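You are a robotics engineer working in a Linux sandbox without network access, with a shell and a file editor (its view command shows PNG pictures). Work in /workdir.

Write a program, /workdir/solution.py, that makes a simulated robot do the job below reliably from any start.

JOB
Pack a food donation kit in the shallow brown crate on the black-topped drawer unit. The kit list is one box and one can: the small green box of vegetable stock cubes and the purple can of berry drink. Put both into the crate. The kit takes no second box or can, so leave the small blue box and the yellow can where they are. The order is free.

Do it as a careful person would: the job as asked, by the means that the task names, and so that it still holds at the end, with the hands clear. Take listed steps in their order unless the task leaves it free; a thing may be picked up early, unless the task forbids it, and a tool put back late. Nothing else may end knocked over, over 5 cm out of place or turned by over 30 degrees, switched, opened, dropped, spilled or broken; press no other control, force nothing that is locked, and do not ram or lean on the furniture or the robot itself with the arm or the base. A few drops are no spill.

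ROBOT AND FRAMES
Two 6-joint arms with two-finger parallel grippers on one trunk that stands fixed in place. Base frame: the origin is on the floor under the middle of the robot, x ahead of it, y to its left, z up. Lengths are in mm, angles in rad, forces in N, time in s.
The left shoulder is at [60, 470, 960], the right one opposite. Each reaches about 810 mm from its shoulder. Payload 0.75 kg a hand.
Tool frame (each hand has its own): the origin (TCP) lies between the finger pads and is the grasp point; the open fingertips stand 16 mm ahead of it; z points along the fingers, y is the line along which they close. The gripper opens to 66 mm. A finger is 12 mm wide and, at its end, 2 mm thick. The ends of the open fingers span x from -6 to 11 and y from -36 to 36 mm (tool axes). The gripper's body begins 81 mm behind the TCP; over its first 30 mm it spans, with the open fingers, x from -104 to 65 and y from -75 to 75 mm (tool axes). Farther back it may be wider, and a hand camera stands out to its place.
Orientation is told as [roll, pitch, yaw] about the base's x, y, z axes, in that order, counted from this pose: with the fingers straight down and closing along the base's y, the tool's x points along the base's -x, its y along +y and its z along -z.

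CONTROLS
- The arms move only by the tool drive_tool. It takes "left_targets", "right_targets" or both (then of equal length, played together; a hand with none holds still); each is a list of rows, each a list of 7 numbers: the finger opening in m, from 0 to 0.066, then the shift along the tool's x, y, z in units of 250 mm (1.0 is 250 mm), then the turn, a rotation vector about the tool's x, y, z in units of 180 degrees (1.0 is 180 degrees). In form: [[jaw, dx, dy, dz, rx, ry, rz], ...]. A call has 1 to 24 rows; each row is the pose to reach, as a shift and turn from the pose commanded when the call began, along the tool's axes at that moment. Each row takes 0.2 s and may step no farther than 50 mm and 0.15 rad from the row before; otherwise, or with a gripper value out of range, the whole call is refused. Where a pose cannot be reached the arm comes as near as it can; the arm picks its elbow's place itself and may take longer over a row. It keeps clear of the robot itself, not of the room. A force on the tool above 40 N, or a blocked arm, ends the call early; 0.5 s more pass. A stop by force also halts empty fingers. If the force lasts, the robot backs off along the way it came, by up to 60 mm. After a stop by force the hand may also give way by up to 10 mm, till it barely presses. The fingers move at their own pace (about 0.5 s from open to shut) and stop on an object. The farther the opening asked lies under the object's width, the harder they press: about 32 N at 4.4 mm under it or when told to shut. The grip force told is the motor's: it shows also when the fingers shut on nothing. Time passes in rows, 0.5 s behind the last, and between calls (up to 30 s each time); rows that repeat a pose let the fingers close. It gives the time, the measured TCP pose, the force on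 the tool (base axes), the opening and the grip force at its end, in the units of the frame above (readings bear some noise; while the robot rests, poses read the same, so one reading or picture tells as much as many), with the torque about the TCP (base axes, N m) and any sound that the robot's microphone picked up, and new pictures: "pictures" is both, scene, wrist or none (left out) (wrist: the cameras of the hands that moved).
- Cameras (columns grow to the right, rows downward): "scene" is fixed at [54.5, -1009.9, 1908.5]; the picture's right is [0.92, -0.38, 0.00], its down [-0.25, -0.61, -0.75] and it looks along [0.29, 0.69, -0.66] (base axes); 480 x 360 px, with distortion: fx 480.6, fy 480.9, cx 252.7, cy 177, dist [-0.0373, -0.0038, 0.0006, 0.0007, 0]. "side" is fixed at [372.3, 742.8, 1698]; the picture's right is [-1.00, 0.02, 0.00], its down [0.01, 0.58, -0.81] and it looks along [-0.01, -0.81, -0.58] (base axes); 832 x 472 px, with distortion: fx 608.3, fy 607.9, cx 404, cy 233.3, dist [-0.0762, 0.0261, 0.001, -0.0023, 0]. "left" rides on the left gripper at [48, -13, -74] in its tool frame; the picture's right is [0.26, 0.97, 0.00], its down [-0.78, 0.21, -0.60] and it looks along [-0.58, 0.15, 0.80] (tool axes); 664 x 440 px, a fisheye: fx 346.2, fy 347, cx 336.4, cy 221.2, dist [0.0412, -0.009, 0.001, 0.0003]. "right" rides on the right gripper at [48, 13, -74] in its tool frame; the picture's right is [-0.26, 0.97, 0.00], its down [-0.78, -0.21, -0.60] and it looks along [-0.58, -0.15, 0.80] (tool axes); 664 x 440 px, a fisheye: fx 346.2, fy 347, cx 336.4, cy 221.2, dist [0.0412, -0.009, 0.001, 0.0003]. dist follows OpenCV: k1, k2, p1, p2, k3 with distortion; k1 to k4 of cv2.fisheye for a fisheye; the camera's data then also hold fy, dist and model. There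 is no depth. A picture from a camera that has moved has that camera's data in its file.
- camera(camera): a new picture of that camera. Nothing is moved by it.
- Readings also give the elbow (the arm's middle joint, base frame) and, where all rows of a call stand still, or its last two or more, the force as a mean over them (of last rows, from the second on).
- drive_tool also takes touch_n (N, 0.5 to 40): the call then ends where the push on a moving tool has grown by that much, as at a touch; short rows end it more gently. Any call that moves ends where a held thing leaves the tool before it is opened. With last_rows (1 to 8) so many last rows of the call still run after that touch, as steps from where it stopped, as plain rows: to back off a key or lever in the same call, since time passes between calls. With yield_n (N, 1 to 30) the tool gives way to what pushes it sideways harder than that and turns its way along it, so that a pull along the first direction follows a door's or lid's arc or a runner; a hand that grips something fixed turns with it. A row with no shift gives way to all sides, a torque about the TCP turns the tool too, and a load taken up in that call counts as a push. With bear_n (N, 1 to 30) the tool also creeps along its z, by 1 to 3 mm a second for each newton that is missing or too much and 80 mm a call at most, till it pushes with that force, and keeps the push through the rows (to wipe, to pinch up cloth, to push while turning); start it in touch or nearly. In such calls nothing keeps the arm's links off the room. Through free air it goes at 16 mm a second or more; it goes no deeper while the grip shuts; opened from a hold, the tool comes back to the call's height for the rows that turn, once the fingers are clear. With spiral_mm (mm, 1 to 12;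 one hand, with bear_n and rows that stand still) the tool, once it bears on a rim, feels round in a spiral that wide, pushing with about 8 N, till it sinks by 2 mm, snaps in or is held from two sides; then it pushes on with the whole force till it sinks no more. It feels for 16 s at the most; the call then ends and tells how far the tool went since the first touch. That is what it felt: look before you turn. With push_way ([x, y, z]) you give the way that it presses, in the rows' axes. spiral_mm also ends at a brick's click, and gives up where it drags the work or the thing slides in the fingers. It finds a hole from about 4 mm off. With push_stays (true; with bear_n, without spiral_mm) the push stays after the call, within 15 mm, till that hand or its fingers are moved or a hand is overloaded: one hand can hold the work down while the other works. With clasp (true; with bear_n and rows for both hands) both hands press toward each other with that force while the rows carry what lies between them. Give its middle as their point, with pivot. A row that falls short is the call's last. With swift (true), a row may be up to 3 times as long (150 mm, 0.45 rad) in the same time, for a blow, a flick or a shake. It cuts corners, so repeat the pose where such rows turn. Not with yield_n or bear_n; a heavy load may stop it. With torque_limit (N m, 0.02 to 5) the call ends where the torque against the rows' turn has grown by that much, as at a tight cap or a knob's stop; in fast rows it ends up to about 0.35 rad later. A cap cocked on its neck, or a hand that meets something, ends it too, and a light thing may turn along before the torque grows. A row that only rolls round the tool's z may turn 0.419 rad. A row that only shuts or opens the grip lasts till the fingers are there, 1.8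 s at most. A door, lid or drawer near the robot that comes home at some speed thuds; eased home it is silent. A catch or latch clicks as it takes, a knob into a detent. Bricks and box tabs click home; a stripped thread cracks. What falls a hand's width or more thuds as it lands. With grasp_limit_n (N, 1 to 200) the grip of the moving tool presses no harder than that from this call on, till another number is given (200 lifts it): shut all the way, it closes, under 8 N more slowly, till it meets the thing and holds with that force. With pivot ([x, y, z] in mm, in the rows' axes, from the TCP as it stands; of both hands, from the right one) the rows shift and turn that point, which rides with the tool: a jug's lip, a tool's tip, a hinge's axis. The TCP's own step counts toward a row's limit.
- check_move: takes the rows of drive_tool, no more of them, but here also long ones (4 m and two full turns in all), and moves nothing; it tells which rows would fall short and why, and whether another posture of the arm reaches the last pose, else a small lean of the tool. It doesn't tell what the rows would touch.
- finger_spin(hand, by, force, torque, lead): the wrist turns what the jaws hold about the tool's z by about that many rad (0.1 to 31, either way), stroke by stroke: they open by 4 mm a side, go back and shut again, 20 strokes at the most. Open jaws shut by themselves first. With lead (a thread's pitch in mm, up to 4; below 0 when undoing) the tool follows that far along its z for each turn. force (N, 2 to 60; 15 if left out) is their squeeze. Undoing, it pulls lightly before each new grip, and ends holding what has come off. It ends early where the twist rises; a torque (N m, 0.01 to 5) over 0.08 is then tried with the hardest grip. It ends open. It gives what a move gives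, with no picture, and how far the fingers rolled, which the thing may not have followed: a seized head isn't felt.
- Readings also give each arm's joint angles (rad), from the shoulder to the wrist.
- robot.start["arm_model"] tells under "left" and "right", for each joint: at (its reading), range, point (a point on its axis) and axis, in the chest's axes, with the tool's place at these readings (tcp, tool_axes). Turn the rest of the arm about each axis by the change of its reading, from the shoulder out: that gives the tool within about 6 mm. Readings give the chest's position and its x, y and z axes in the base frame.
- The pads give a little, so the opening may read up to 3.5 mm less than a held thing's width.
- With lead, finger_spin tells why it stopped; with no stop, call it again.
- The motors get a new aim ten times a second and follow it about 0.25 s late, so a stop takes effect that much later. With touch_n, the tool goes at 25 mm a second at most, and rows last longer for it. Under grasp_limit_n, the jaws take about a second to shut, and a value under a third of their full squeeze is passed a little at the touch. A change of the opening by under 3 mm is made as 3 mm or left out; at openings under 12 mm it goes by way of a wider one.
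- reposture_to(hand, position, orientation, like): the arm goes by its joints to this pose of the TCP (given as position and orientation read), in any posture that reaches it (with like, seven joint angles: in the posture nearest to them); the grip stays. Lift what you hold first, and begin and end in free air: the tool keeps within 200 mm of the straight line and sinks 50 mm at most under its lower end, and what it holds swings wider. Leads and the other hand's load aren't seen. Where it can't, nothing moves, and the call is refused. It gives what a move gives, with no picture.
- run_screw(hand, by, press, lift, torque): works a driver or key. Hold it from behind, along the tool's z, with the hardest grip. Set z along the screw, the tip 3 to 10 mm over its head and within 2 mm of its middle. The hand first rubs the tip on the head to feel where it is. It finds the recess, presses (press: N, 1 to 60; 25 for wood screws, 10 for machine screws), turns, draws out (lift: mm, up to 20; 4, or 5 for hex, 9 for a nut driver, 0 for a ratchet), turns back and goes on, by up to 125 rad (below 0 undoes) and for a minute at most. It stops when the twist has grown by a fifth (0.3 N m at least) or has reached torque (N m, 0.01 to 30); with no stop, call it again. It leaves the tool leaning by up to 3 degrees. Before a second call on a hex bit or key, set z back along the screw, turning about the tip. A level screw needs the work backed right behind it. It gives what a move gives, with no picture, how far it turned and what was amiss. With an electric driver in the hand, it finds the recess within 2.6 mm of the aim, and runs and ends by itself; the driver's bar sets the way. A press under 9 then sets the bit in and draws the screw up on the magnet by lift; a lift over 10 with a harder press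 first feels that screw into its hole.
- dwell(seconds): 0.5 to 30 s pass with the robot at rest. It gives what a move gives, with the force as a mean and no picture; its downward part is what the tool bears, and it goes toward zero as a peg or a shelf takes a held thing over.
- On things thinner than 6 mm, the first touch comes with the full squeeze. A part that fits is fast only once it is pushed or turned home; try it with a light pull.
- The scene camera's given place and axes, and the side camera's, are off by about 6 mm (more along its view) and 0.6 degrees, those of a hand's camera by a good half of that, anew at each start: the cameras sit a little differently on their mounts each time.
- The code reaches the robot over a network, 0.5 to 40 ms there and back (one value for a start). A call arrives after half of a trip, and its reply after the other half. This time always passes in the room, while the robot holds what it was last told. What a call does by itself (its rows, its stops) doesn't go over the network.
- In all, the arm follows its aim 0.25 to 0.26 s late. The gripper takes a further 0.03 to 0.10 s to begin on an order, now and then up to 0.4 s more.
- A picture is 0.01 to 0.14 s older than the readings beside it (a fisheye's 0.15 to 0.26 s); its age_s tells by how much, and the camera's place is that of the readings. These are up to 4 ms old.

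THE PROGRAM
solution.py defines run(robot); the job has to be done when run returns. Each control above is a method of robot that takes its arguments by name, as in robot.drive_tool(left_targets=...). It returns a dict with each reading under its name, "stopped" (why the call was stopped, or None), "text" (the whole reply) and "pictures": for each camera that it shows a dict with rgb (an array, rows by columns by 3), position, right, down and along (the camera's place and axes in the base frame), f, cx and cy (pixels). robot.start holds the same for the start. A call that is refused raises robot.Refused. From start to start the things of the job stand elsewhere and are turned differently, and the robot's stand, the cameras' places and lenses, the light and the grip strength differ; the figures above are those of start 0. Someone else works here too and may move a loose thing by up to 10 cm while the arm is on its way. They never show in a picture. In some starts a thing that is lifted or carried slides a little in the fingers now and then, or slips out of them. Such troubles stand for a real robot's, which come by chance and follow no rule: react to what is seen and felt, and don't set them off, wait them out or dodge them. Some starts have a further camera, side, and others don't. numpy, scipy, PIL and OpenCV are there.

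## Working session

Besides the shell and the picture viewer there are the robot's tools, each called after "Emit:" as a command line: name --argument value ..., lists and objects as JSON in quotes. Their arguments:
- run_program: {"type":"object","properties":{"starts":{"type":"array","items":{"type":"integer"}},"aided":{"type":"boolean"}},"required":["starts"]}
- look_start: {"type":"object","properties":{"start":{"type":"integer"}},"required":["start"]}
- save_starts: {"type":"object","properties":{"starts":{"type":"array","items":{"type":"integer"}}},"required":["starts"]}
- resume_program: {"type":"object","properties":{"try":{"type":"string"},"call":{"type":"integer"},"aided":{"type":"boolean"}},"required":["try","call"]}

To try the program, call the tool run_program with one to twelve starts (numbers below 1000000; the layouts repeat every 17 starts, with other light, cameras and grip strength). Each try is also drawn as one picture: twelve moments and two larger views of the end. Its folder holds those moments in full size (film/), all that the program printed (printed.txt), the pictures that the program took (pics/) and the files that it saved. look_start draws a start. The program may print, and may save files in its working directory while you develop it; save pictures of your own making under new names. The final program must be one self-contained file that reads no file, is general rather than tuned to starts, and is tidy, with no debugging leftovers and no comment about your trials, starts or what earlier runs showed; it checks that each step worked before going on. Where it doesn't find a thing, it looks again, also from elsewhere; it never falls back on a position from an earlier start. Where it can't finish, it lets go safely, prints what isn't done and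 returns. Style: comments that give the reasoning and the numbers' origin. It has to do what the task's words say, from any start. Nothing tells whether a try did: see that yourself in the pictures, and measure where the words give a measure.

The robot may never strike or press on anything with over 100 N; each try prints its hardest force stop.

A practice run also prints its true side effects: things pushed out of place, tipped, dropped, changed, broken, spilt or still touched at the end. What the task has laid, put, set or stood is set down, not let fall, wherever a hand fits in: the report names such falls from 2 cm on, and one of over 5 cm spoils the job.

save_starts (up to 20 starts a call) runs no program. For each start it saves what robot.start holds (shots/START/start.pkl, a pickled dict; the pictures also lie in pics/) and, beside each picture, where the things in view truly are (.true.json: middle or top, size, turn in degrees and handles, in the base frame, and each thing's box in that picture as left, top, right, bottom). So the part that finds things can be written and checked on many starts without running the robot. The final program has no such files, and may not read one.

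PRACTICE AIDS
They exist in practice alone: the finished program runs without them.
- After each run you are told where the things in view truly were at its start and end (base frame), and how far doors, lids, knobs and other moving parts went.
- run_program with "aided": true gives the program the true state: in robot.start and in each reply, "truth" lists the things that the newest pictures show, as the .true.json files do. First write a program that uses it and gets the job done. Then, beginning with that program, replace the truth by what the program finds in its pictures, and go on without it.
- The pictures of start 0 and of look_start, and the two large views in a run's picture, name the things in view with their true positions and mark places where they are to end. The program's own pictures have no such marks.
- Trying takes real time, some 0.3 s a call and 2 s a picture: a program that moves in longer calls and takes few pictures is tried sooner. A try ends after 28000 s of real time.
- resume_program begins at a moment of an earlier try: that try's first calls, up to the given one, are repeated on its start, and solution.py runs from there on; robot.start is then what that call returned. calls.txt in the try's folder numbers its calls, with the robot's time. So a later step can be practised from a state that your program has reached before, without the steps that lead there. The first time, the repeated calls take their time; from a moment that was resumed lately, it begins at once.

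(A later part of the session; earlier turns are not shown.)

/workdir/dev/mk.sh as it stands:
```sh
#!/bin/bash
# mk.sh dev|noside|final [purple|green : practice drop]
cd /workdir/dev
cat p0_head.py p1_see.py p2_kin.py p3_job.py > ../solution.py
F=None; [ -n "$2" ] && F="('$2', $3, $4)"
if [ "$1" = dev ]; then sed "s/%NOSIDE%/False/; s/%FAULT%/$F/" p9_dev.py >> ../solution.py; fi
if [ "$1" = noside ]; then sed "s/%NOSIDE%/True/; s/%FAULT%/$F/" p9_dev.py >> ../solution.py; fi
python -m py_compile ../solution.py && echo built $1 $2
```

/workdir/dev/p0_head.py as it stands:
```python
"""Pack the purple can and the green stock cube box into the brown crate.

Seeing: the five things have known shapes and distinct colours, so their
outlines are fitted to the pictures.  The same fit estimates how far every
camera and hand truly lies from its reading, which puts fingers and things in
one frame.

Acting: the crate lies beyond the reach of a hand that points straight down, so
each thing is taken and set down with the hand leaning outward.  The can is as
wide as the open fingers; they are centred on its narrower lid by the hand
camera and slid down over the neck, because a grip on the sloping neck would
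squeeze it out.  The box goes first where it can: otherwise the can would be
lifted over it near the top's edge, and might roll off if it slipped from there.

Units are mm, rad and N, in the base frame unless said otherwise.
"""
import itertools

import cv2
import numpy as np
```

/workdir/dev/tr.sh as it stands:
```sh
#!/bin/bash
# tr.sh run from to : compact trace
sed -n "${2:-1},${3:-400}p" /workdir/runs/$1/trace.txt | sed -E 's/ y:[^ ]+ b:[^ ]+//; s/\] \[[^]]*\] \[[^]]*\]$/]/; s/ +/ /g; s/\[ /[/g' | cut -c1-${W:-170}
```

```bash
cd /workdir/dev && for s in 54 56; do echo == $s; W=190 ./tr.sh 024_start$s 1 45; done
```

```text
== 54
 LOOK c:637,-18,40(1.3/0.4/0.1/0.9) p:269,-163,-2(0.1/0.0/0.0/0.4) g:359,-62,-76(0.7/0.7/0.0/1.0) [0. 0. 0.]
 1 t= 5.0 find/travel n=15 -> [312.4 -127.1 1153.9] 53 10 -0 e=[-0.7 -3.4 4.3] F=[-0.7 -1.9 2.7] w=66.1 g=0.1 
 LOOK c:637,-16,40(0.6/1.3/0.9) p:269,-162,4(0.0/0.1/0.4) g:359,-60,-76(0.7/0.7/1.0) [2. 2. -5.4]
 GRASP green 414 [358.8 -59.7 940.2] [104.3 35. 12. ] 56.0 36.0
 6 t= 8.4 back_off/open/grip n= 3 -> [310.1 -125.8 1155.4] 53 13 -1 e=[-0.7 -2.9 4. ] F=[-2.2 -3. -0.8] w=66.1 g=0.1 
 7 t= 10.4 find/travel n= 7 -> [238.9 -207.6 1151.3] 56 5 -0 e=[3.5 4.1 -4.3] F=[8. 13. 8.2] w=66.1 g=0.1 
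 LOOK c:637,-15,39(0.5/1.3/1.2) p:268,-163,4(0.3/0.1/0.4) g:359,-59,-76(0.9/0.7/0.9) [3.3 3.8 -4.8]
 GRASP purple 292 [268. -162.8 973.1] [35.9 50. 0. ] 66.0 68
 12 t= 16.5 take/open/grip n= 3 -> [234.9 -209.2 1150.5] 56 5 0 e=[1.5 2.7 -4.4] F=[5.6 7.9 4.7] w=66.1 g=0.1 
 13 t= 18.9 take/travel n= 9 -> [170.5 -230.2 1083. ] 36 50 0 e=[-1.4 2.2 0.3] F=[1.5 10.5 4.9] w=66.1 g=0.0 
 LOOK c:637,-13,40(0.2/1.3) p:268,-161,1(0.9/0.1) g:360,-57,-79(0.1/0.7) [10.8 3.7 -11.1]
 17 t= 21.8 take n= 4 -> [215.3 -201.6 1043.7] 36 51 1 e=[-1.9 -0.8 6.4] F=[-3. 0.1 7.1] w=66.1 g=0.0 
 18 t= 22.5 take/settle n= 1 -> [216.2 -198.9 1036.4] 36 50 0 e=[-1.3 -1. 5.1] F=[-2. 0.5 7.6] w=66.1 g=0.0 
 LOOK c:637,-13,40(0.1/1.3) p:268,-161,2(1.1/0.1) g:360,-56,-80(0.0/0.7) [9.6 2.8 -12.7]
 22 t= 25.6 take n= 5 -> [267.5 -163.7 1043.9] 36 49 -1 e=[-2.1 -3.9 0.4] F=[-6.7 -9.4 -2.7] w=66.1 g=0.1 
 23 t= 26.3 take/settle n= 1 -> [268.1 -160.6 1048. ] 36 50 -0 e=[-2.3 -3.8 0.4] F=[-7.2 -10.2 -2.8] w=66.1 g=0.1 
 24 t= 28.8 take n=10 -> [270.9 -155.7 979.3] 36 51 0 e=[0.3 1.3 7. ] F=[-1. 1.6 7. ] w=66.1 g=0.1 
 25 t= 29.5 take/settle n= 1 -> [269. -159.1 973.5] 36 50 0 e=[1.1 2.8 7.6] F=[-0.5 2.9 3.9] w=66.1 g=0.0 
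 26 t= 30.8 take/grip n= 3 -> [268.8 -159.1 973. ] 36 51 0 e=[0.8 2.8 7.3] F=[0.4 5.1 7.6] w=62.3 g=32.7 
 27 t= 32.5 bring/carry n= 4 -> [267.8 -160.7 1009.5] 36 49 -1 e=[-1. -1.6 -14. ] F=[3.1 0.5 -14.3] w=62.3 g=32.5 
 28 t= 37.4 bring/carry n=22 -> [665.3 -132.6 1098.6] 29 63 0 e=[-2.2 0.7 -8.9] F=[-17.1 -9.3 -5.6] w=62.3 g=33.1 
 LOOK c:637,-12,40(-0.0/1.2/1.1) p:666,-132,29(3.6/0.0/-0.0) g:360,-56,-78(0.0/0.7/1.0) [1. 10.2 -13. ]
 SPOT purple [667.5 -133.3 977. ] [29. 50. 0.]
 33 t= 40.9 set_down n= 6 -> [666.6 -131.1 1031. ] 29 55 0 e=[-1. 2.2 -6.2] F=[-6.9 -3.8 -1.6] w=62.3 g=33.1 
 34 t= 42.2 set_down n= 4 -> [666.7 -131.2 1014.9] 29 54 1 e=[-0.9 2.1 -2.3] F=[-2.2 -0.1 -0.6] w=62.3 g=33.1 
 35 t= 43.3 set_down n= 3 -> [666.6 -132.1 998.9] 29 52 0 e=[-1. 1.2 -3.2] F=[4.6 2.3 3.6] w=62.3 g=33.0 
 36 t= 44.4 set_down n= 3 -> [666.2 -132. 983.4] 29 51 1 e=[-1.4 1.3 -5.8] F=[-7.6 -2.7 -0.9] w=62.3 g=32.2 
 37 t= 45.3 set_down n= 2 -> [666.4 -132.2 975.8] 29 50 0 e=[-1.2 1.1 -6.4] F=[-10.1 -5.8 -2.4] w=62.3 g=32.5 
 38 t= 46.0 set_down n= 1 -> [666.4 -132.5 974.6] 29 49 0 e=[-1.3 0.8 -2.6] F=[-26. -14. -5.3] w=62.3 g=32.8 
 39 t= 46.7 set_down n= 1 -> [666.2 -132.5 974.6] 29 49 1 e=[-0.2 0. -0.1] F=[-24.6 -13.1 -3.3] w=62.3 g=32.8 
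 40 t= 47.8 set_down/open/grip n= 3 -> [666. -132.2 974.5] 29 49 1 e=[-0.4 0.3 -0.2] F=[-15.8 -9.8 -0.9] w=66.1 g=0.0 
 41 t= 49.6 set_down/withdraw n= 6 -> [666.3 -131. 990.2] 29 51 1 e=[-0. 1. -35.] F=[0.7 0.5 -7.6] w=66.1 g=0.0 
 42 t= 51.1 set_down/withdraw n= 5 -> [609.7 -162.8 1032.6] 29 47 1 e=[2.6 3.1 -21.1] F=[22.2 12.9 4.3] w=66.1 g=0.0 
 43 t= 52.6 find/travel n= 5 -> [549.8 -197.7 1088.9] 29 28 0 e=[4.6 2.2 -23. ] F=[0.1 -1.1 -7.9] w=66.1 g=0.2 
 LOOK c:635,-7,40(0.5/1.2/1.1) p:673,-142,30(0.9/0.0/0.0) g:358,-52,-78(0.0/0.7/1.0) [-3.1 3.8 -8.3]
 48 t= 58.1 find/travel n=14 -> [316. -111.7 1138. ] 54 9 -0 e=[2.5 2.9 -11.6] F=[-0.7 -2.6 -10.4] w=66.1 g=0.0 
 LOOK c:637,-6,40(0.5/1.2/0.7) p:675,-142,30(0.0/0.1/0.5) g:359,-51,-76(0.7/0.7/1.0) [-4.5 5.1 -5. ]
 GRASP green 353 [358.9 -51. 940.3] [104.4 35. 0. ] 56.0 36.0
 53 t= 61.9 take/open/grip n= 3 -> [314.9 -109.6 1136.1] 55 9 2 e=[1.5 3. -10.2] F=[5.2 6. 1. ] w=56.0 g=0.0 
 54 t= 65.1 take/travel n=13 -> [377. -120.4 1048.1] 104 35 -1 e=[0.4 0.1 5.6] F=[-5. -2.9 0.1] w=56.0 g=0.1 
 LOOK c:636,-5,40(0.2/1.2) p:675,-143,31(0.0/0.1) g:358,-50,-77(0.6/0.7) [-6.1 -5.2 -12.8]
 58 t= 68.0 take n= 5 -> [365.9 -81.4 986.8] 103 35 0 e=[1.6 -0.5 7. ] F=[3.4 1.1 6.1] w=56.0 g=0.1 
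 LOOK c:636,-5,40(0.1/1.2) p:675,-144,31(0.0/0.1) g:416,-62,-73(0.7/0.7) [-6.6 -4.8 -9.2]
 62 t= 70.2 back_off/withdraw n= 1 -> [364.2 -78.6 983.2] 103 35 -0 e=[-0.3 0.4 -0.1] F=[-3.9 -2.2 0.6] w=56.0 g=0.0 
 63 t= 72.0 back_off/withdraw n= 6 -> [375.8 -127.3 1042.3] 103 35 2 e=[-0.3 2.3 -14.2] F=[-1.4 0.7 -9. ] w=56.0 g=0.1 
== 56
 LOOK c:573,28,46(1.0/0.4/0.1/1.3) p:346,-221,-0(0.5/0.4/0.0/0.3) g:298,-78,-20(0.8/0.8/0.0/1.0) [0.1 0.1 0.2]
 1 t= 5.0 find/travel n=15 -> [265.6 -132.6 1158.3] 58 5 -0 e=[-1.3 -3.6 2.7] F=[-9. -16.2 -14.7] w=66.0 g=0.1 
 LOOK c:573,28,45(0.7/0.9/1.3) p:346,-221,-2(0.4/0.1/0.3) g:298,-78,-20(0.8/0.8/1.0) [0.8 -2.3 3.1]
 GRASP green 158 [298. -77.9 940.3] [-20.4 30. 0. ] 56.0 36.0
 6 t= 8.8 take/open/grip n= 3 -> [264.5 -132.8 1158.5] 59 3 -0 e=[-1.5 -2.6 3.5] F=[-7.5 -12.1 -10.1] w=55.9 g=0.1 
 7 t= 13.5 take/travel n=21 -> [239.2 -57.7 1049.1] -20 30 0 e=[-0.2 -1.5 0.6] F=[-2.7 -21. -8.9] w=55.9 g=0.0 
 LOOK c:575,28,46(0.6/1.2) p:348,-221,0(0.4/0.4) g:298,-78,-21(0.6/0.7) [-2.1 2.8 -1. ]
 11 t= 16.4 take n= 4 -> [272.8 -65.5 994.6] -21 30 1 e=[0. 1.6 7.5] F=[0.1 3.4 7.8] w=55.9 g=0.1 
 12 t= 17.1 take/settle n= 1 -> [271.7 -67.6 987.9] -21 30 0 e=[-0.8 2.4 7.7] F=[0.7 3. 6. ] w=55.9 g=0.1 
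 LOOK c:575,28,46(0.2/1.3) p:347,-222,5(0.1/0.4) g:377,-50,-17(0.3/0.6) [-2.1 3.6 -0.2]
 16 t= 19.6 back_off/withdraw n= 1 -> [272.2 -68.5 985.1] -21 30 -1 e=[-0.1 -1.3 -1.7] F=[-3.7 -17. -6.6] w=55.9 g=0.1 
 17 t= 21.3 back_off/withdraw n= 6 -> [230.1 -52.5 1064.7] -21 30 -0 e=[-0.4 -1.2 -0.2] F=[-3.3 -20.6 -9.8] w=55.9 g=0.0 
 18 t= 22.6 back_off/open/grip n= 3 -> [229.3 -52.1 1065.9] -21 30 -0 e=[-1.2 -0.8 1. ] F=[-2.4 -16.1 -7.4] w=66.0 g=0.1 
 19 t= 27.0 find/travel n=19 -> [328.4 -112.1 1150.8] 53 10 0 e=[-1.8 -0.3 1.2] F=[-14.9 -18.9 -17.3] w=66.0 g=0.1 
 LOOK c:575,27,46(0.8/0.8/1.3) p:348,-222,4(0.0/0.3/0.3) g:377,-51,-17(0.8/0.8/1.0) [-0.2 -2.3 1.8]
 GRASP green 159 [377.3 -51.2 940.3] [-16.8 30. 0. ] 56.0 36.0
 24 t= 30.9 take/open/grip n= 3 -> [332.4 -117.7 1149. ] 51 6 -3 e=[-1. -0.6 1.7] F=[-13.1 -17.1 -16.2] w=55.9 g=0.0 
 25 t= 34.8 take/travel n=17 -> [316.5 -34.2 1049.5] -17 30 -0 e=[-1. -1.1 0.9] F=[-5.6 -24. -9.2] w=55.9 g=0.0 
 LOOK c:576,27,46(0.7/1.1) p:348,-222,1(0.8/0.4) g:378,-51,-17(0.6/0.8) [-1.8 2.9 -0.7]
 29 t= 37.5 take n= 4 -> [350.2 -40.8 994. ] -18 30 1 e=[-2.4 1.1 7. ] F=[1.8 4.6 5.6] w=55.9 g=0.0 
 30 t= 38.2 take/settle n= 1 -> [352. -42.1 987.3] -17 30 0 e=[-1.9 1.8 6.4] F=[-0.1 3.1 5.5] w=55.9 g=0.1 
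 LOOK c:576,27,46(0.3/1.1) p:349,-222,2(0.5/0.4) g:377,-52,-18(0.6/0.3) [-1.4 2.8 -1.1]
 34 t= 41.5 take n= 7 -> [379. -50.5 942.5] -17 30 0 e=[0.3 2.5 6.8] F=[1.8 5. 6.8] w=55.9 g=0.1 
 35 t= 44.4 take/grip n= 3 -> [379.3 -51.1 939.9] -17 30 0 e=[0.6 1.9 4.2] F=[-2.8 -4.9 3.2] w=28.3 g=9.5 
 36 t= 46.6 bring/carry n= 8 -> [380.2 -50.1 1041.7] -18 30 -1 e=[0.9 1. -8.2] F=[-8. -15.8 -11.3] w=28.3 g=9.3 
 37 t= 50.3 bring/carry n=16 -> [524.9 -1.8 1082. ] 45 50 -0 e=[-1.8 -1.4 4.1] F=[1.1 2.8 5.2] w=28.3 g=10.1 
 LOOK c:575,24,45(0.2/0.9/1.2) p:348,-223,2(0.0/0.3/0.3) g:525,-1,45(2.8/0.0/0.8) [2.1 0.5 4.3]
 SPOT green [526.8 -0.4 947.9] [45.2 35. 0. ]
 42 t= 53.3 set_down n= 5 -> [525.4 0.5 1009.9] 45 38 0 e=[-1.4 0.9 1.9] F=[-4.8 -4. 1.9] w=28.3 g=10.0 
 43 t= 54.6 set_down n= 4 -> [526.8 0.2 993.4] 45 37 0 e=[-0. 0.6 5.5] F=[3.8 3.7 7.1] w=28.3 g=9.5 
 44 t= 55.8 set_down n= 3 -> [526.8 0.1 979.2] 45 37 -0 e=[0. 0.5 6.3] F=[3.8 4.5 5.9] w=28.3 g=9.4 
 45 t= 56.9 set_down n= 3 -> [526.6 0.3 965.2] 45 36 0 e=[-0.2 0.7 5.3] F=[6.3 5.9 6. ] w=28.3 g=9.8 
 46 t= 57.8 set_down n= 2 -> [526.4 0.3 957.9] 45 35 0 e=[-0.4 0.7 5. ] F=[-6.6 -5.8 0.6] w=28.3 g=10.2 
 47 t= 58.5 set_down n= 1 -> [526.8 0.9 954.2] 45 35 0 e=[0.1 1.2 6.3] F=[5.3 4.9 6.1] w=28.3 g=9.8 
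 48 t= 59.2 set_down n= 1 -> [526.8 0.5 949.1] 45 35 0 e=[0.1 0.8 6.2] F=[6.1 5.1 6.4] w=28.3 g=9.7 
 49 t= 60.0 set_down n= 1 -> [527.5 0.8 945.5] 45 36 0 e=[0.7 1.1 7.6] F=[8. 7.5 8.5] w=28.3 g=9.7 
 50 t= 60.9 set_down n= 2 -> [527.2 0.6 945.1] 45 35 0 e=[-0.3 -0.2 -0.4] F=[-9.7 -9.1 -0.6] w=28.3 g=9.7 
 51 t= 62.2 set_down/open/grip n= 3 -> [527.1 0.4 945. ] 45 35 0 e=[-0.4 -0.4 -0.5] F=[-15.1 -15.3 -3.6] w=56.4 g=0.1 
 52 t= 63.7 set_down/withdraw n= 5 -> [526.4 0.9 984. ] 45 35 0 e=[-0.5 0.6 -11. ] F=[-15.7 -14.1 -8.1] w=56.4 g=0.0 
 53 t= 65.2 set_down/withdraw n= 5 -> [494.2 -32.1 1029.9] 45 34 0 e=[4. 4.5 -18.5] F=[19.8 20.3 4.9] w=56.4 g=0.0 
 54 t= 67.0 find/travel n= 5 -> [442. -82.8 1102.6] 45 23 0 e=[2.8 5.3 -20.4] F=[-2.3 -1.7 -9.6] w=56.4 g=0.1 
 LOOK c:575,24,46(0.8/0.8/1.3) p:348,-224,2(0.0/0.5/0.3) g:527,2,45(0.4/-0.0/0.8) [1.2 -2.1 2.6]
 59 t= 72.3 find/travel n=13 -> [306.7 -257.8 1151.4] 41 5 0 e=[3.9 4.9 -4.1] F=[12.3 11.4 9.4] w=56.4 g=0.1 
 LOOK c:576,24,46(0.5/1.1/1.3) p:348,-224,2(0.4/0.5/0.3) g:527,2,45(0.4/0.3/0.8) [1.6 -5.6 1.5]
 GRASP purple 229 [348. -223.6 963.6] [40.5 35. 0. ] 66.0 58
```

```bash
cd /workdir/dev && for s in 55 58 61 62; do echo == $s; W=150 ./tr.sh 024_start$s 1 400 | grep -B2 -m3 "back_off" | grep LOOK;  W=150 ./tr.sh 024_start$s 1 400 | grep -E "LOOK|GRASP|SPOT" | head -8; cat /workdir/runs/024_start$s/printed.txt | head; done
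```

```text
== 55
 LOOK c:617,-45,48(0.2/1.3) p:280,-151,-2(0.2/0.5) g:426,-294,72(0.8/1.0) [1.2 10.8 5.2]
 LOOK c:616,-43,48(1.3/0.2/0.0/0.8) p:280,-149,0(0.5/0.0/0.0/0.7) g:371,-212,-113(1.0/0.7/0.0/1.0) [0. 0. 0.]
 LOOK c:617,-41,48(1.0/1.3/0.7) p:281,-148,3(0.3/0.5/0.7) g:373,-211,-113(0.8/1.0/1.0) [-2.8 -1.8 3.6]
 GRASP green 133 [372.6 -211. 940.4] [67.4 40. 0. ] 56.0 36.0
 LOOK c:617,-44,48(0.2/1.3) p:280,-151,-2(0.3/0.5) g:372,-214,-113(0.5/1.0) [2. 8.1 8.8]
 LOOK c:617,-45,48(0.2/1.3) p:280,-151,-2(0.2/0.5) g:426,-294,72(0.8/1.0) [1.2 10.8 5.2]
 LOOK c:617,-47,48(0.4/1.3/0.8) p:279,-152,-3(0.0/0.5/0.7) g:426,-295,72(0.9/1.0/0.0) [-0.2 -5.8 2.9]
 GRASP green 89 [425.7 -295.1 940. ] [72. 25. 0.] 56.0 36.0
 LOOK c:617,-47,48(0.2/1.3) p:280,-153,-4(0.1/0.5) g:425,-297,72(0.7/1.0) [5. 5.6 4.8]
the green box: something has been moved
the green box: it slipped out of the fingers
Done: the green box is in the crate.
Done: the purple can is in the crate.
== 58
 LOOK c:446,407,86(0.2/0.9) p:396,38,-9(0.0/0.1) g:480,160,-27(0.8/0.8) [2. 2.5 -0.6]
 LOOK c:446,402,86(1.2/0.0/1.2/1.1) p:397,39,1(0.1/0.0/0.8/0.3) g:388,179,-30(0.8/0.0/0.6/0.6) [0.4 0.6 -1.1]
 LOOK c:446,402,86(0.6/1.2/1.1) p:397,38,-9(0.3/0.1/0.3) g:387,178,-31(0.8/0.8/0.6) [0.9 1.5 -2.3]
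 GRASP green 75 [387.5 178.2 940.6] [-30.5 15. 0. ] 56.0 36.0
 LOOK c:446,405,87(0.4/0.9) p:397,38,-9(0.1/0.1) g:387,179,-30(0.8/0.8) [0.8 2.3 -1.2]
 LOOK c:446,407,86(0.2/0.9) p:396,38,-9(0.0/0.1) g:480,160,-27(0.8/0.8) [2. 2.5 -0.6]
 LOOK c:446,405,87(0.5/1.1/1.1) p:397,38,-7(0.7/0.1/0.2) g:480,160,-28(0.8/0.8/0.6) [2. 2.5 -2.5]
 GRASP green 75 [480.3 159.8 940.6] [-27.5 15. 0. ] 56.0 36.0
 LOOK c:445,406,87(0.3/0.8) p:396,38,-7(0.7/0.1) g:480,160,-28(0.8/0.8) [1.3 2.6 -1.9]
the green box: something has been moved
Done: the green box is in the crate.
Done: the purple can is in the crate.
== 61
 LOOK c:610,-70,49(0.4/1.2) p:366,-279,-28(0.9/-0.0) g:486,-37,44(0.1/0.4) [1.6 -0.5 3.4]
 LOOK c:611,-72,50(0.7/0.4/0.0/0.7) p:282,-246,8(0.5/0.2/0.0/0.4) g:351,-132,-111(0.9/0.6/0.0/0.5) [0. 0. 0.]
 LOOK c:611,-72,49(0.8/0.8/0.7) p:282,-246,10(0.0/0.3/0.4) g:351,-132,-113(0.8/0.8/0.5) [-1.5 -2.2 -1.4]
 GRASP green 151 [351.2 -131.5 940.7] [67.2 10. 0. ] 56.0 36.0
 LOOK c:612,-71,49(0.6/0.7) p:282,-245,9(0.0/0.3) g:351,-132,-113(0.8/0.8) [-0.2 -2.4 -0.4]
 LOOK c:612,-70,49(0.3/0.9) p:283,-244,9(0.0/0.3) g:350,-130,-113(0.8/0.7) [-2.2 -1.7 0.6]
 LOOK c:610,-72,49(0.4/0.9/0.7) p:281,-244,8(0.0/0.5/0.4) g:485,-42,45(3.7/0.2/0.5) [-2. -3.3 3.5]
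 SPOT green [488.5 -41.4 947.9] [45. 15. 0.]
 LOOK c:610,-71,49(0.9/0.8/0.7) p:281,-244,11(0.0/0.4/0.4) g:490,-41,44(0.5/0.4/0.4) [-1.6 -5.5 0.4]
the purple can: something has been moved
Done: the green box is in the crate.
Done: the purple can is in the crate.
== 62
 LOOK c:646,-17,47(0.2/0.9) p:352,-194,3(0.3/0.2) g:434,-74,-64(0.5/0.6) [1.7 2. 4.7]
 LOOK c:646,-16,48(0.9/0.4/0.1/1.2) p:352,-191,0(0.2/0.4/0.0/0.3) g:476,-121,-64(0.6/0.8/0.0/0.9) [0. 0. 0.]
 LOOK c:646,-17,48(0.8/0.9/1.0) p:352,-192,1(-0.0/0.2/0.2) g:476,-121,-63(1.0/0.6/0.5) [-1.3 0.9 0.5]
 GRASP green 197 [475.7 -120.7 940.6] [116.5 30. 0. ] 56.0 36.0
 LOOK c:646,-16,47(0.5/0.9) p:352,-193,2(0.7/0.2) g:476,-123,-63(0.6/0.6) [1.6 0.5 5.2]
 LOOK c:646,-17,47(0.2/0.9) p:352,-194,3(0.3/0.2) g:434,-74,-64(0.5/0.6) [1.7 2. 4.7]
 LOOK c:647,-18,47(0.9/0.9/1.2) p:353,-194,4(-0.0/0.2/0.3) g:435,-73,-63(1.0/0.6/0.6) [-0.6 -2. 0.4]
 GRASP green 223 [435.1 -73.3 940.8] [117. 35. 0.] 56.0 36.0
 LOOK c:646,-18,47(0.4/0.9) p:353,-194,4(0.3/0.2) g:436,-75,-63(0.6/0.6) [4.2 -1.3 2.5]
the green box: something has been moved
the purple can: it slipped out of the fingers
Done: the green box is in the crate.
Done: the purple can is in the crate.
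```

```bash
cd /workdir/dev && W=190 ./tr.sh 024_start56 72 140; ls /workdir/runs/024_start56 /workdir/runs/024_start56/film
```

```text
 96 t=112.0 set_down/withdraw n= 6 -> [440. 15.2 1031.7] 52 34 0 e=[1.3 3. -19.9] F=[19.1 23.8 6.3] w=66.0 g=0.1 
 97 t=113.7 find/travel n= 6 -> [396.3 -40. 1100.9] 52 23 0 e=[2. 4.3 -22.3] F=[-0.4 -0.9 -10. ] w=66.0 g=0.1 
 LOOK c:576,23,45(0.7/0.8/1.1) p:473,57,50(0.8/-0.0/0.2) g:524,-2,45(0.3/0.0/0.4) [2.6 -4. 3. ]
102 t=119.9 review/draw_back/travel n=17 -> [211.5 -277. 1159.9] 52 0 -0 e=[2.8 4.6 -0.1] F=[7.4 10.8 9.6] w=66.0 g=0.0 
 LOOK c:576,22,45(0.7/1.1/1.1) p:474,57,51(0.8/0.5/0.3) g:524,-2,44(0.3/0.4/0.4) [4.1 -7.3 5.3]
/workdir/runs/024_start56:
calls.txt
film
film.png
log.pkl
pics
printed.txt
solution.py
trace.txt

/workdir/runs/024_start56/film:
00_0s.png
01_14s.png
02_27s.png
03_35s.png
04_44s.png
05_57s.png
06_68s.png
07_79s.png
08_89s.png
09_98s.png
10_115s.png
11_121s.png
```

View /workdir/runs/024_start56/film.png

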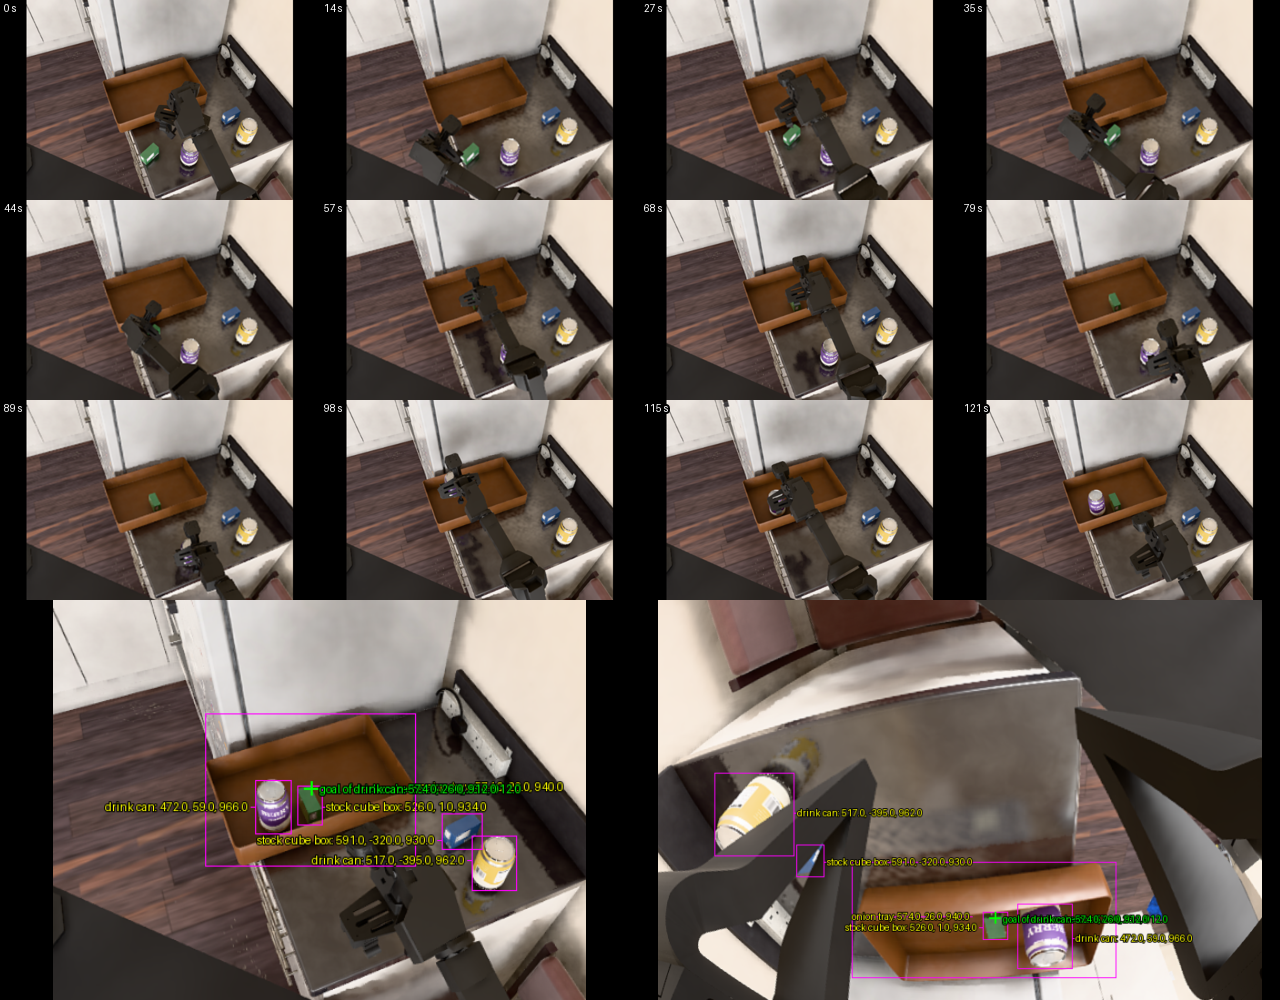

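```bash
cd /workdir/dev && ./mk.sh final && cd .. && wc -l solution.py && awk 'length>120{print FILENAME": "FNR": "length}' solution.py; python -m pyflakes solution.py 2>&1 | head; grep -n -i -E "trial|practice|truth|pickle|open\(|debug|earlier run|start [0-9]|starts" solution.py; sed -n 20,380p solution.py
```

```text
built final
1313 solution.py
python3.13: No module named pyflakes
421:        """Per view and trial state, the votes within the thing's coloured outline,
500:            trials = np.array([(x + i * step, y + j * step, 0, turn) for turn in turns
503:                trials[:, 2] = self.foot_height(name, shape, trials)
505:                shares = self.support(votes, shape, trials, place)
507:                pick = (self.rating(shares) - known * np.linalg.norm(trials[:, :2] - place, axis=1) / 800).argmax()
508:                state = trials[pick]
509:                trials = state + scale * np.array([(i * step, j * step, 0, k * 30 * DEG) for i in (-1, 0, 1)
1026:    def open(self, opening):
1139:        self.open(grasp.jaw)
1207:        self.open(grasp.jaw)
1225:                self.open(min(self.width() + 20, JAW_OPEN))
1227:            self.open(JAW_OPEN)
1243:        self.open(JAW_OPEN)
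import numpy as np

DEG = np.pi / 180
UP = np.array([0.0, 0.0, 1.0])

# The room and the things, as measured; these are the same wherever things stand.
TOP_Z = 905.0                       # the drawer unit's top
CRATE_SIZE = (250.0, 400.0, 70.0)
CRATE_FLOOR, CRATE_WALL = 4.0, 7.0  # thicknesses
BOX_SIZE = (70.0, 30.0, 50.0)
CAN_RADIUS, CAN_HEIGHT = 33.0, 115.0
THINGS = ("crate", "purple", "green", "yellow", "blue")
KIT = {"green": "the green box", "purple": "the purple can"}

# The arms, from robot.start["arm_model"]; the left one is the right one's mirror image.
HANDS = ("left", "right")
SHOULDER = {"left": np.array([60.0, 470.0, 960.0]), "right": np.array([60.0, -470.0, 960.0])}
ROLL_SENSE = {"left": -1, "right": 1}
UPPER_ARM, FOREARM, WRIST_TO_TCP = 306.0, 300.0, 200.0
JAW_OPEN = 66.0
PAD_GIVE = 6.0                      # told as 3.5 mm; a round can sinks in a little farther

# Per colour: middle and half width of its hue (degrees), its usual saturation
# and its usual chroma, measured in white-balanced pictures.  The glossy top
# mirrors each thing in the same hue, but with a third of the chroma.
COLOURS = {"crate": (29, 9, 0.65, 0.23), "purple": (270, 26, 0.40, 0.20), "green": (131, 24, 0.38, 0.18),
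           "yellow": (51, 11, 0.42, 0.34), "blue": (216, 12, 0.52, 0.26)}


# ---------------------------------------------------------------- geometry

def rot(vector):
    return cv2.Rodrigues(np.asarray(vector, float))[0]


def rot_vector(matrix):
    return cv2.Rodrigues(np.ascontiguousarray(matrix, float))[0].ravel()


def unit(v):
    return v / (np.linalg.norm(v, axis=-1, keepdims=True) + 1e-12)


def wrap(angle, period=2 * np.pi):
    return (angle + period / 2) % period - period / 2


def tool_axes(poses):
    """A pose is x, y, z, heading, lean and bank.  The fingers close across the heading.  They
    lean from straight down toward it, and the bank rolls them about it, tips to the left."""
    heading, lean, bank = poses[..., 3, None], poses[..., 4, None], poses[..., 5, None]
    ahead = np.cos(heading) * [1, 0, 0] + np.sin(heading) * [0, 1, 0]
    y = np.cos(bank) * np.cross(UP, ahead) + np.sin(bank) * UP
    z = np.sin(lean) * ahead + np.cos(lean) * np.cross(y, ahead)
    return np.stack([np.cross(y, z), y, z], -1)


def read_pose(reply, hand):
    roll, pitch, yaw = np.diag(reply[hand + "_orientation"])
    return np.array(reply[hand + "_position"], float), rot(yaw) @ rot(pitch) @ rot(roll) * [-1, 1, -1]


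class Shape:
    """A convex body lofted through rings of points, with its foot at z = 0.

    paint tells for the lower cap, each band between rings and the upper cap
    whether it has the thing's colour (1), has not (0) or has it in part (-1).
    """

    def __init__(self, rings, paint, cell, turn=np.eye(3), shift=(0, 0, 0)):
        rings = np.asarray(rings, float) @ turn.T + shift
        count, n = rings.shape[:2]
        self.corners = rings.reshape(-1, 3)
        self.middle = (self.corners.min(0) + self.corners.max(0)) / 2
        self.half = (self.corners.max(0) - self.corners.min(0)) / 2
        faces = [rings[0]] + [rings[[i, i, i + 1, i + 1], [j, (j + 1) % n, (j + 1) % n, j]]
                              for i in range(count - 1) for j in range(n)] + [rings[-1]]
        self.paint = np.array([paint[0], *np.repeat(paint[1:-1], n), paint[-1]])
        self.centres = np.array([f.mean(0) for f in faces])
        normals = unit(np.array([np.cross(f - f.mean(0), np.roll(f, 1, 0) - f.mean(0)).sum(0) for f in faces]))
        self.normals = normals * np.sign(((self.centres - self.middle) * normals).sum(1))[:, None]

        # Outline points: spread along every edge, each with its two faces.
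        def band(i, j):
            return 0 if i < 0 else len(faces) - 1 if i == count - 1 else 1 + i * n + j % n
        edges = [(rings[i, j], rings[i, (j + 1) % n], band(i - 1, j), band(i, j))
                 for i in range(count) for j in range(n)]
        edges += [(rings[i, j], rings[i + 1, j], band(i, j - 1), band(i, j))
                  for i in range(count - 1) for j in range(n)]
        rows = [(a + (b - a) * t, unit(b - a), (f, g))
                for a, b, f, g in edges for t in self.cells(b - a, cell / 2)]
        self.edge_points, self.edge_ways, self.edge_faces = map(np.array, zip(*rows))

        # Surface points of the coloured faces, each with the area that it stands for.
        rows = []
        for k in np.flatnonzero(self.paint == 1):
            ring = faces[k]
            quads = [ring[[i, i + 1, -i - 2, -i - 1]] for i in range(len(ring) // 2 - 1)]
            for a, b, c, d in quads:
                us, vs = self.cells((b - a + c - d) / 2, cell), self.cells((d - a + c - b) / 2, cell)
                for u, v in itertools.product(us, vs):
                    near, far = a + (b - a) * u, d + (c - d) * u
                    area = np.linalg.norm(np.cross(far - near, (b - a) * (1 - v) + (c - d) * v))
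                    rows.append((near + (far - near) * v, self.normals[k], area / len(us) / len(vs)))
        self.skin_points, self.skin_normals, self.skin_areas = map(np.array, zip(*rows))

    @staticmethod
    def cells(span, size):
        count = max(1, round(np.linalg.norm(span) / size))
        return (np.arange(count) + 0.5) / count

    def outline(self, eye):
        """The points where the colour ends as seen from eye, with the edges'
        directions and a direction into the colour."""
        facing = (unit(eye - self.centres) * self.normals).sum(1) > 0
        shown = (facing & (self.paint == 1))[self.edge_faces]
        doubtful = (facing & (self.paint == -1))[self.edge_faces].any(1)
        keep = (shown[:, 0] != shown[:, 1]) & ~doubtful
        face = np.where(shown[keep, 0], self.edge_faces[keep, 0], self.edge_faces[keep, 1])
        points = self.edge_points[keep]
        return points, self.edge_ways[keep], unit(self.centres[face] - points)


def oblong(x0, x1, y0, y1, z, chamfer=0.0):
    c = chamfer
    corners = [(x1, y0), (x1, y1), (x0, y1), (x0, y0)] if not c else [
        (x1 - c, y0), (x1, y0 + c), (x1, y1 - c), (x1 - c, y1),
        (x0 + c, y1), (x0, y1 - c), (x0, y0 + c), (x0 + c, y0)]
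    return [(x, y, z) for x, y in corners]


def block(length, width, height, cell, chamfer=0.0):
    rings = [oblong(-length / 2, length / 2, -width / 2, width / 2, z, chamfer) for z in (0, height)]
    return Shape(rings, [1, 1, 1], cell)


def lathed(profile, paint, turn=np.eye(3), shift=(0, 0, 0)):
    angles = np.arange(28) * 2 * np.pi / 28
    rings = [np.c_[r * np.cos(angles), r * np.sin(angles), z + 0 * angles] for r, z in profile]
    return Shape(rings, paint, 16, turn, shift)


# The can's profile as (radius, height), measured in close-up pictures: foot,
# wavy lower end of the print, print, silver band, coloured neck, silver rim.
STANDING_CAN = lathed([(27, 0), (33, 8), (33, 34), (33, 97), (31, 105), (29, 109), (27.3, 115)],
                      [0, 0, -1, 1, 0, 1, 0, 0])
# A lying can's ends are easily mistaken for each other, so it is known by its
# print alone, whose middle lies within 9 mm of the can's.
LYING_CAN = lathed([(27, -60), (33, -49), (33, -32), (33, 32), (33, 49), (27, 60)], [0, 0, 0, 1, 0, 0, 0],
                   rot([0, np.pi / 2, 0]), (0, 0, CAN_RADIUS))

# The crate's x points away from the robot, from its front wall to its back wall.
CRATE = block(*CRATE_SIZE, 30, chamfer=9)

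# The ways in which each thing can rest, the usual one first.  The fingers
# always close across a shape's y.
BOXES = [block(*np.take(BOX_SIZE, order), 12) for order in ((0, 1, 2), (0, 2, 1), (2, 1, 0))]
SHAPES = {"crate": [CRATE], "purple": [STANDING_CAN, LYING_CAN],
          "green": BOXES, "yellow": [STANDING_CAN], "blue": BOXES[:1]}

# A finger in the tool frame, y counted outward from its pad, as measured in the
# hand cameras' pictures: rings from tip to root, and the pad's straight far edge
# as an outline (points, their direction, a direction into the finger).
FINGER = np.array([oblong(-3, 11, 0, 3, 16), oblong(-17, 19, 4, 18, -30), oblong(-28, 26, 6, 42, -70)], float)
PAD_EDGE = np.linspace([-3.7, 0.55, 8], [-18.8, 4.7, -35], 16)
PAD_OUTLINE = PAD_EDGE, unit(np.gradient(PAD_EDGE, axis=0)), np.tile([0.0, 1.0, 0.0], (16, 1))


# ------------------------------------------------------------------ seeing

def colour_maps(rgb):
    """Per colour, how strongly each pixel shows it."""
    image = cv2.GaussianBlur(np.asarray(rgb, np.float32), (0, 0), 0.7) / 255
    # White balance: most of a kitchen is grey, so make the nearly grey pixels grey.
    sample = image[::4, ::4].reshape(-1, 3)
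    sample = sample[(sample.max(1) > 0.12) & (sample.max(1) < 0.96)]
    gain = np.ones(3, np.float32)
    for limit in (0.3, 0.2, 0.15):
        grey = sample * gain
        grey = grey[np.ptp(grey, axis=1) < limit * grey.max(1)]
        if len(grey) > 200:
            gain = np.clip(gain / np.median(grey / grey.mean(1, keepdims=True), axis=0), 0.75, 1.3)
    # Burnt-out pixels have lost their cast already.
    burnt = np.clip((image.min(2, keepdims=True) - 0.8) / 0.15, 0, 1)
    hue, saturation, value = cv2.split(cv2.cvtColor(image * (gain + (1 - gain) * burnt), cv2.COLOR_RGB2HSV))
    chroma = saturation * value
    maps = {"finger": np.clip(1 - value - chroma, 0, 1),
            "pale": np.clip((value - 2 * chroma - 0.25) / 0.15, 0, 1)}
    for name, (middle, width, usual_saturation, usual_chroma) in COLOURS.items():
        fit = np.clip(3 - 2 * np.abs(wrap(hue - middle, 360)) / width, 0, 1)
        fit *= np.clip((saturation / usual_saturation - 0.3) / 0.3, 0, 1)
        maps[name] = fit * np.minimum(chroma / usual_chroma, 1.6)
        if name == "crate":
            # Its mirror image has half its chroma in any light, and its shaded parts three quarters.
            level = np.median(np.r_[chroma[(fit > 0.9) & (chroma > 0.15)], [usual_chroma] * 300])
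            maps[name] = fit * np.clip((chroma / np.float32(level) - 0.42) / 0.3, 0, 1)
    return maps


class View:
    """One picture with its lens, its colour maps and the reading of its place."""

    def __init__(self, name, picture, readings):
        self.name = name
        self.lens = {key: value for key, value in picture.items() if key != "rgb"}
        self.maps = colour_maps(picture["rgb"])
        self.size = self.maps["crate"].shape
        self.position = np.array(picture["position"], float)
        self.axes = np.array([picture[key] for key in ("right", "down", "along")], float).T
        self.readings = readings
        self.hidden = np.zeros(self.size, np.uint8)
        if name in HANDS:
            self.tool = read_pose(readings, name)
            self.jaw = readings[name + "_grip_width"]

    def colour(self, name):
        return np.clip((self.maps[name] - 0.35) / 0.4, 0, 1)

    def votes(self, name, hidden):
        """Per pixel, from 1 where it has the thing's colour to -0.7 where it hasn't.
        Pale pixels say little against a box or can: they may be its label."""
        colour = self.colour(name)
        against = 0.7 * (1 - 0.6 * hidden if name == "crate" else (1 - hidden) * (1 - 0.85 * self.maps["pale"]))
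        return (colour - against * (1 - colour)).astype(np.float32)

    def pixels(self, points):
        """Where points given in the camera's axes appear; far outside if they don't."""
        lens = self.lens
        k = [*lens.get("dist", ()), 0, 0, 0, 0, 0]
        x, y, z = np.moveaxis(points, -1, 0)
        if lens.get("model") == "fisheye":
            radius = np.hypot(x, y) + 1e-9
            angle = np.arctan2(radius, z)
            s = angle * angle
            scale = angle * (1 + s * (k[0] + s * (k[1] + s * (k[2] + s * k[3])))) / radius
            u, v = x * scale, y * scale
        else:
            a, b = x / np.maximum(z, 1), y / np.maximum(z, 1)
            s = np.minimum(a * a + b * b, 1.5)      # the polynomial folds back beyond the picture
            scale = 1 + s * (k[0] + s * (k[1] + s * k[4]))
            u = a * scale + 2 * k[2] * a * b + k[3] * (s + 2 * a * a)
            v = b * scale + 2 * k[3] * a * b + k[2] * (s + 2 * b * b)
        return np.stack([u * lens["f"] + lens["cx"], v * lens.get("fy", lens["f"]) + lens["cy"]], -1)

    def rays(self, pixels):
        """The inverse of pixels, as directions in the camera's axes."""
        lens = self.lens
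        flat = (pixels - [lens["cx"], lens["cy"]]) / lens["f"]
        for _ in range(6):
            radius = np.linalg.norm(flat, axis=1, keepdims=True) + 1e-9
            angle = radius if lens.get("model") == "fisheye" else np.arctan(radius)
            rays = np.hstack([flat / radius * np.sin(angle), np.cos(angle)])
            flat = flat + (pixels - self.pixels(rays)) / lens["f"]
        return rays

    def sample(self, image, pixels, outside):
        flat = np.clip(pixels, -99, 9999).astype(np.float32).reshape(-1, pixels.shape[-2], 2)
        parts = [cv2.remap(image, flat[i:i + 30000], None, cv2.INTER_LINEAR, borderValue=outside)
                 for i in range(0, len(flat), 30000)]
        return np.vstack(parts).reshape(pixels.shape[:-1])

    def cover(self, mask, points, grow):
        """Paint the convex body with these corners (camera's axes) into mask."""
        points = points[points[:, 2] > 0.2 * np.linalg.norm(points, axis=1)]
        if len(points) < 3:
            return
        ring = unit(points[cv2.convexHull((points[:, :2] / points[:, 2:]).astype(np.float32),
                                          returnPoints=False)[:, 0]])
        ring = np.linspace(ring, np.roll(ring, -1, 0), 6, axis=1).reshape(-1, 3)
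        polygon = [np.clip(self.pixels(ring), -3000, 3000).astype(np.int32)]
        cv2.fillPoly(mask, polygon, 1)
        cv2.polylines(mask, polygon, True, 1, 2 * grow)


class Scene:
    """What is believed about the things and the cameras, kept as a Kalman filter.

    A thing's state is x, y, the height of its foot and its turn.  A fixed
    camera's is its shift and turn from its reading, a hand's the same in its
    own axes, and a mount's the shift of the hand's camera on that hand.
    """

    def __init__(self):
        # The spreads are those told for the cameras and the arms' readings.
        spreads = {name: [40, 40, 1, 25 * DEG] for name in THINGS}
        spreads.update({name: [7] * 3 + [0.6 * DEG] * 3 for name in ("scene", "side")})
        spreads.update({hand: [5] * 3 + [3 * DEG] * 3 for hand in HANDS})
        spreads.update({hand + " mount": [2] * 3 for hand in HANDS})
        self.spreads = spreads
        ends = np.cumsum([len(s) for s in spreads.values()])
        self.index = {name: np.arange(end - len(s), end) for (name, s), end in zip(spreads.items(), ends)}
        self.x = np.zeros(ends[-1])
        self.cov = np.diag(np.concatenate(list(spreads.values())) ** 2)
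        self.shape = {}                 # the things found so far, and how they rest
        self.evidence = {}              # per thing and camera, how much of it the last look showed
        self.confirmed = set()          # things that two cameras have shown at one place
        self.fallen = set()             # things that have been handled, and may have fallen over
        self.held = None
        self.last_joints = {}

    # -- poses

    def put(self, name, shape, state, spread=None):
        i = self.index[name]
        self.shape[name] = shape
        self.x[i] = state
        self.cov[i, :] = self.cov[:, i] = 0
        self.cov[i, i] = np.square(spread or self.spreads[name])

    def forget(self, name):
        self.shape.pop(name, None)
        self.confirmed.discard(name)

    def state(self, name):
        return self.x[self.index[name]].copy()

    def thing_pose(self, name, x=None):
        state = (self.x if x is None else x)[self.index[name]]
        return state[:3], rot(state[3] * UP)

    def corners(self, name):
        at, turn = self.thing_pose(name)
        return self.shape[name].corners @ turn.T + at

    def true_tool(self, hand, reading, x=None):
        error = (self.x if x is None else x)[self.index[hand]]
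        position, axes = reading
        return position + axes @ error[:3], axes @ rot(error[3:])

    def camera_pose(self, view, x=None):
        x = self.x if x is None else x
        if view.name not in HANDS:
            error = x[self.index[view.name]]
            return view.position + error[:3], rot(error[3:]) @ view.axes
        read_at, read_axes = view.tool
        at, axes = self.true_tool(view.name, view.tool, x)
        mount = (view.position - read_at) @ read_axes + x[self.index[view.name + " mount"]]
        return at + axes @ mount, axes @ read_axes.T @ view.axes

    def to_camera(self, view, name, x=None):
        """Matrix and offset that take a body's own points into the camera's axes."""
        eye, axes = self.camera_pose(view, x)
        if name in THINGS:
            at, turn = self.thing_pose(name, x)
        else:                           # a finger; its name is the sign of its y
            at, turn = self.true_tool(view.name, view.tool, x)
            turn = turn * [1, name, 1]
            at = at + turn[:, 1] * view.jaw / 2
        return turn.T @ axes, (at - eye) @ axes

    def seen_from(self, view, name, points):
        matrix, offset = self.to_camera(view, name)
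        return points @ matrix + offset

    # -- what hides what

    def mask_robot(self, view):
        view.hidden[:] = 0
        if view.name in HANDS:
            # The fingers, and their roots, which fill the picture's lower corners.
            root = np.vstack([oblong(-10, 26, 10, 42, -34), FINGER[2]])
```

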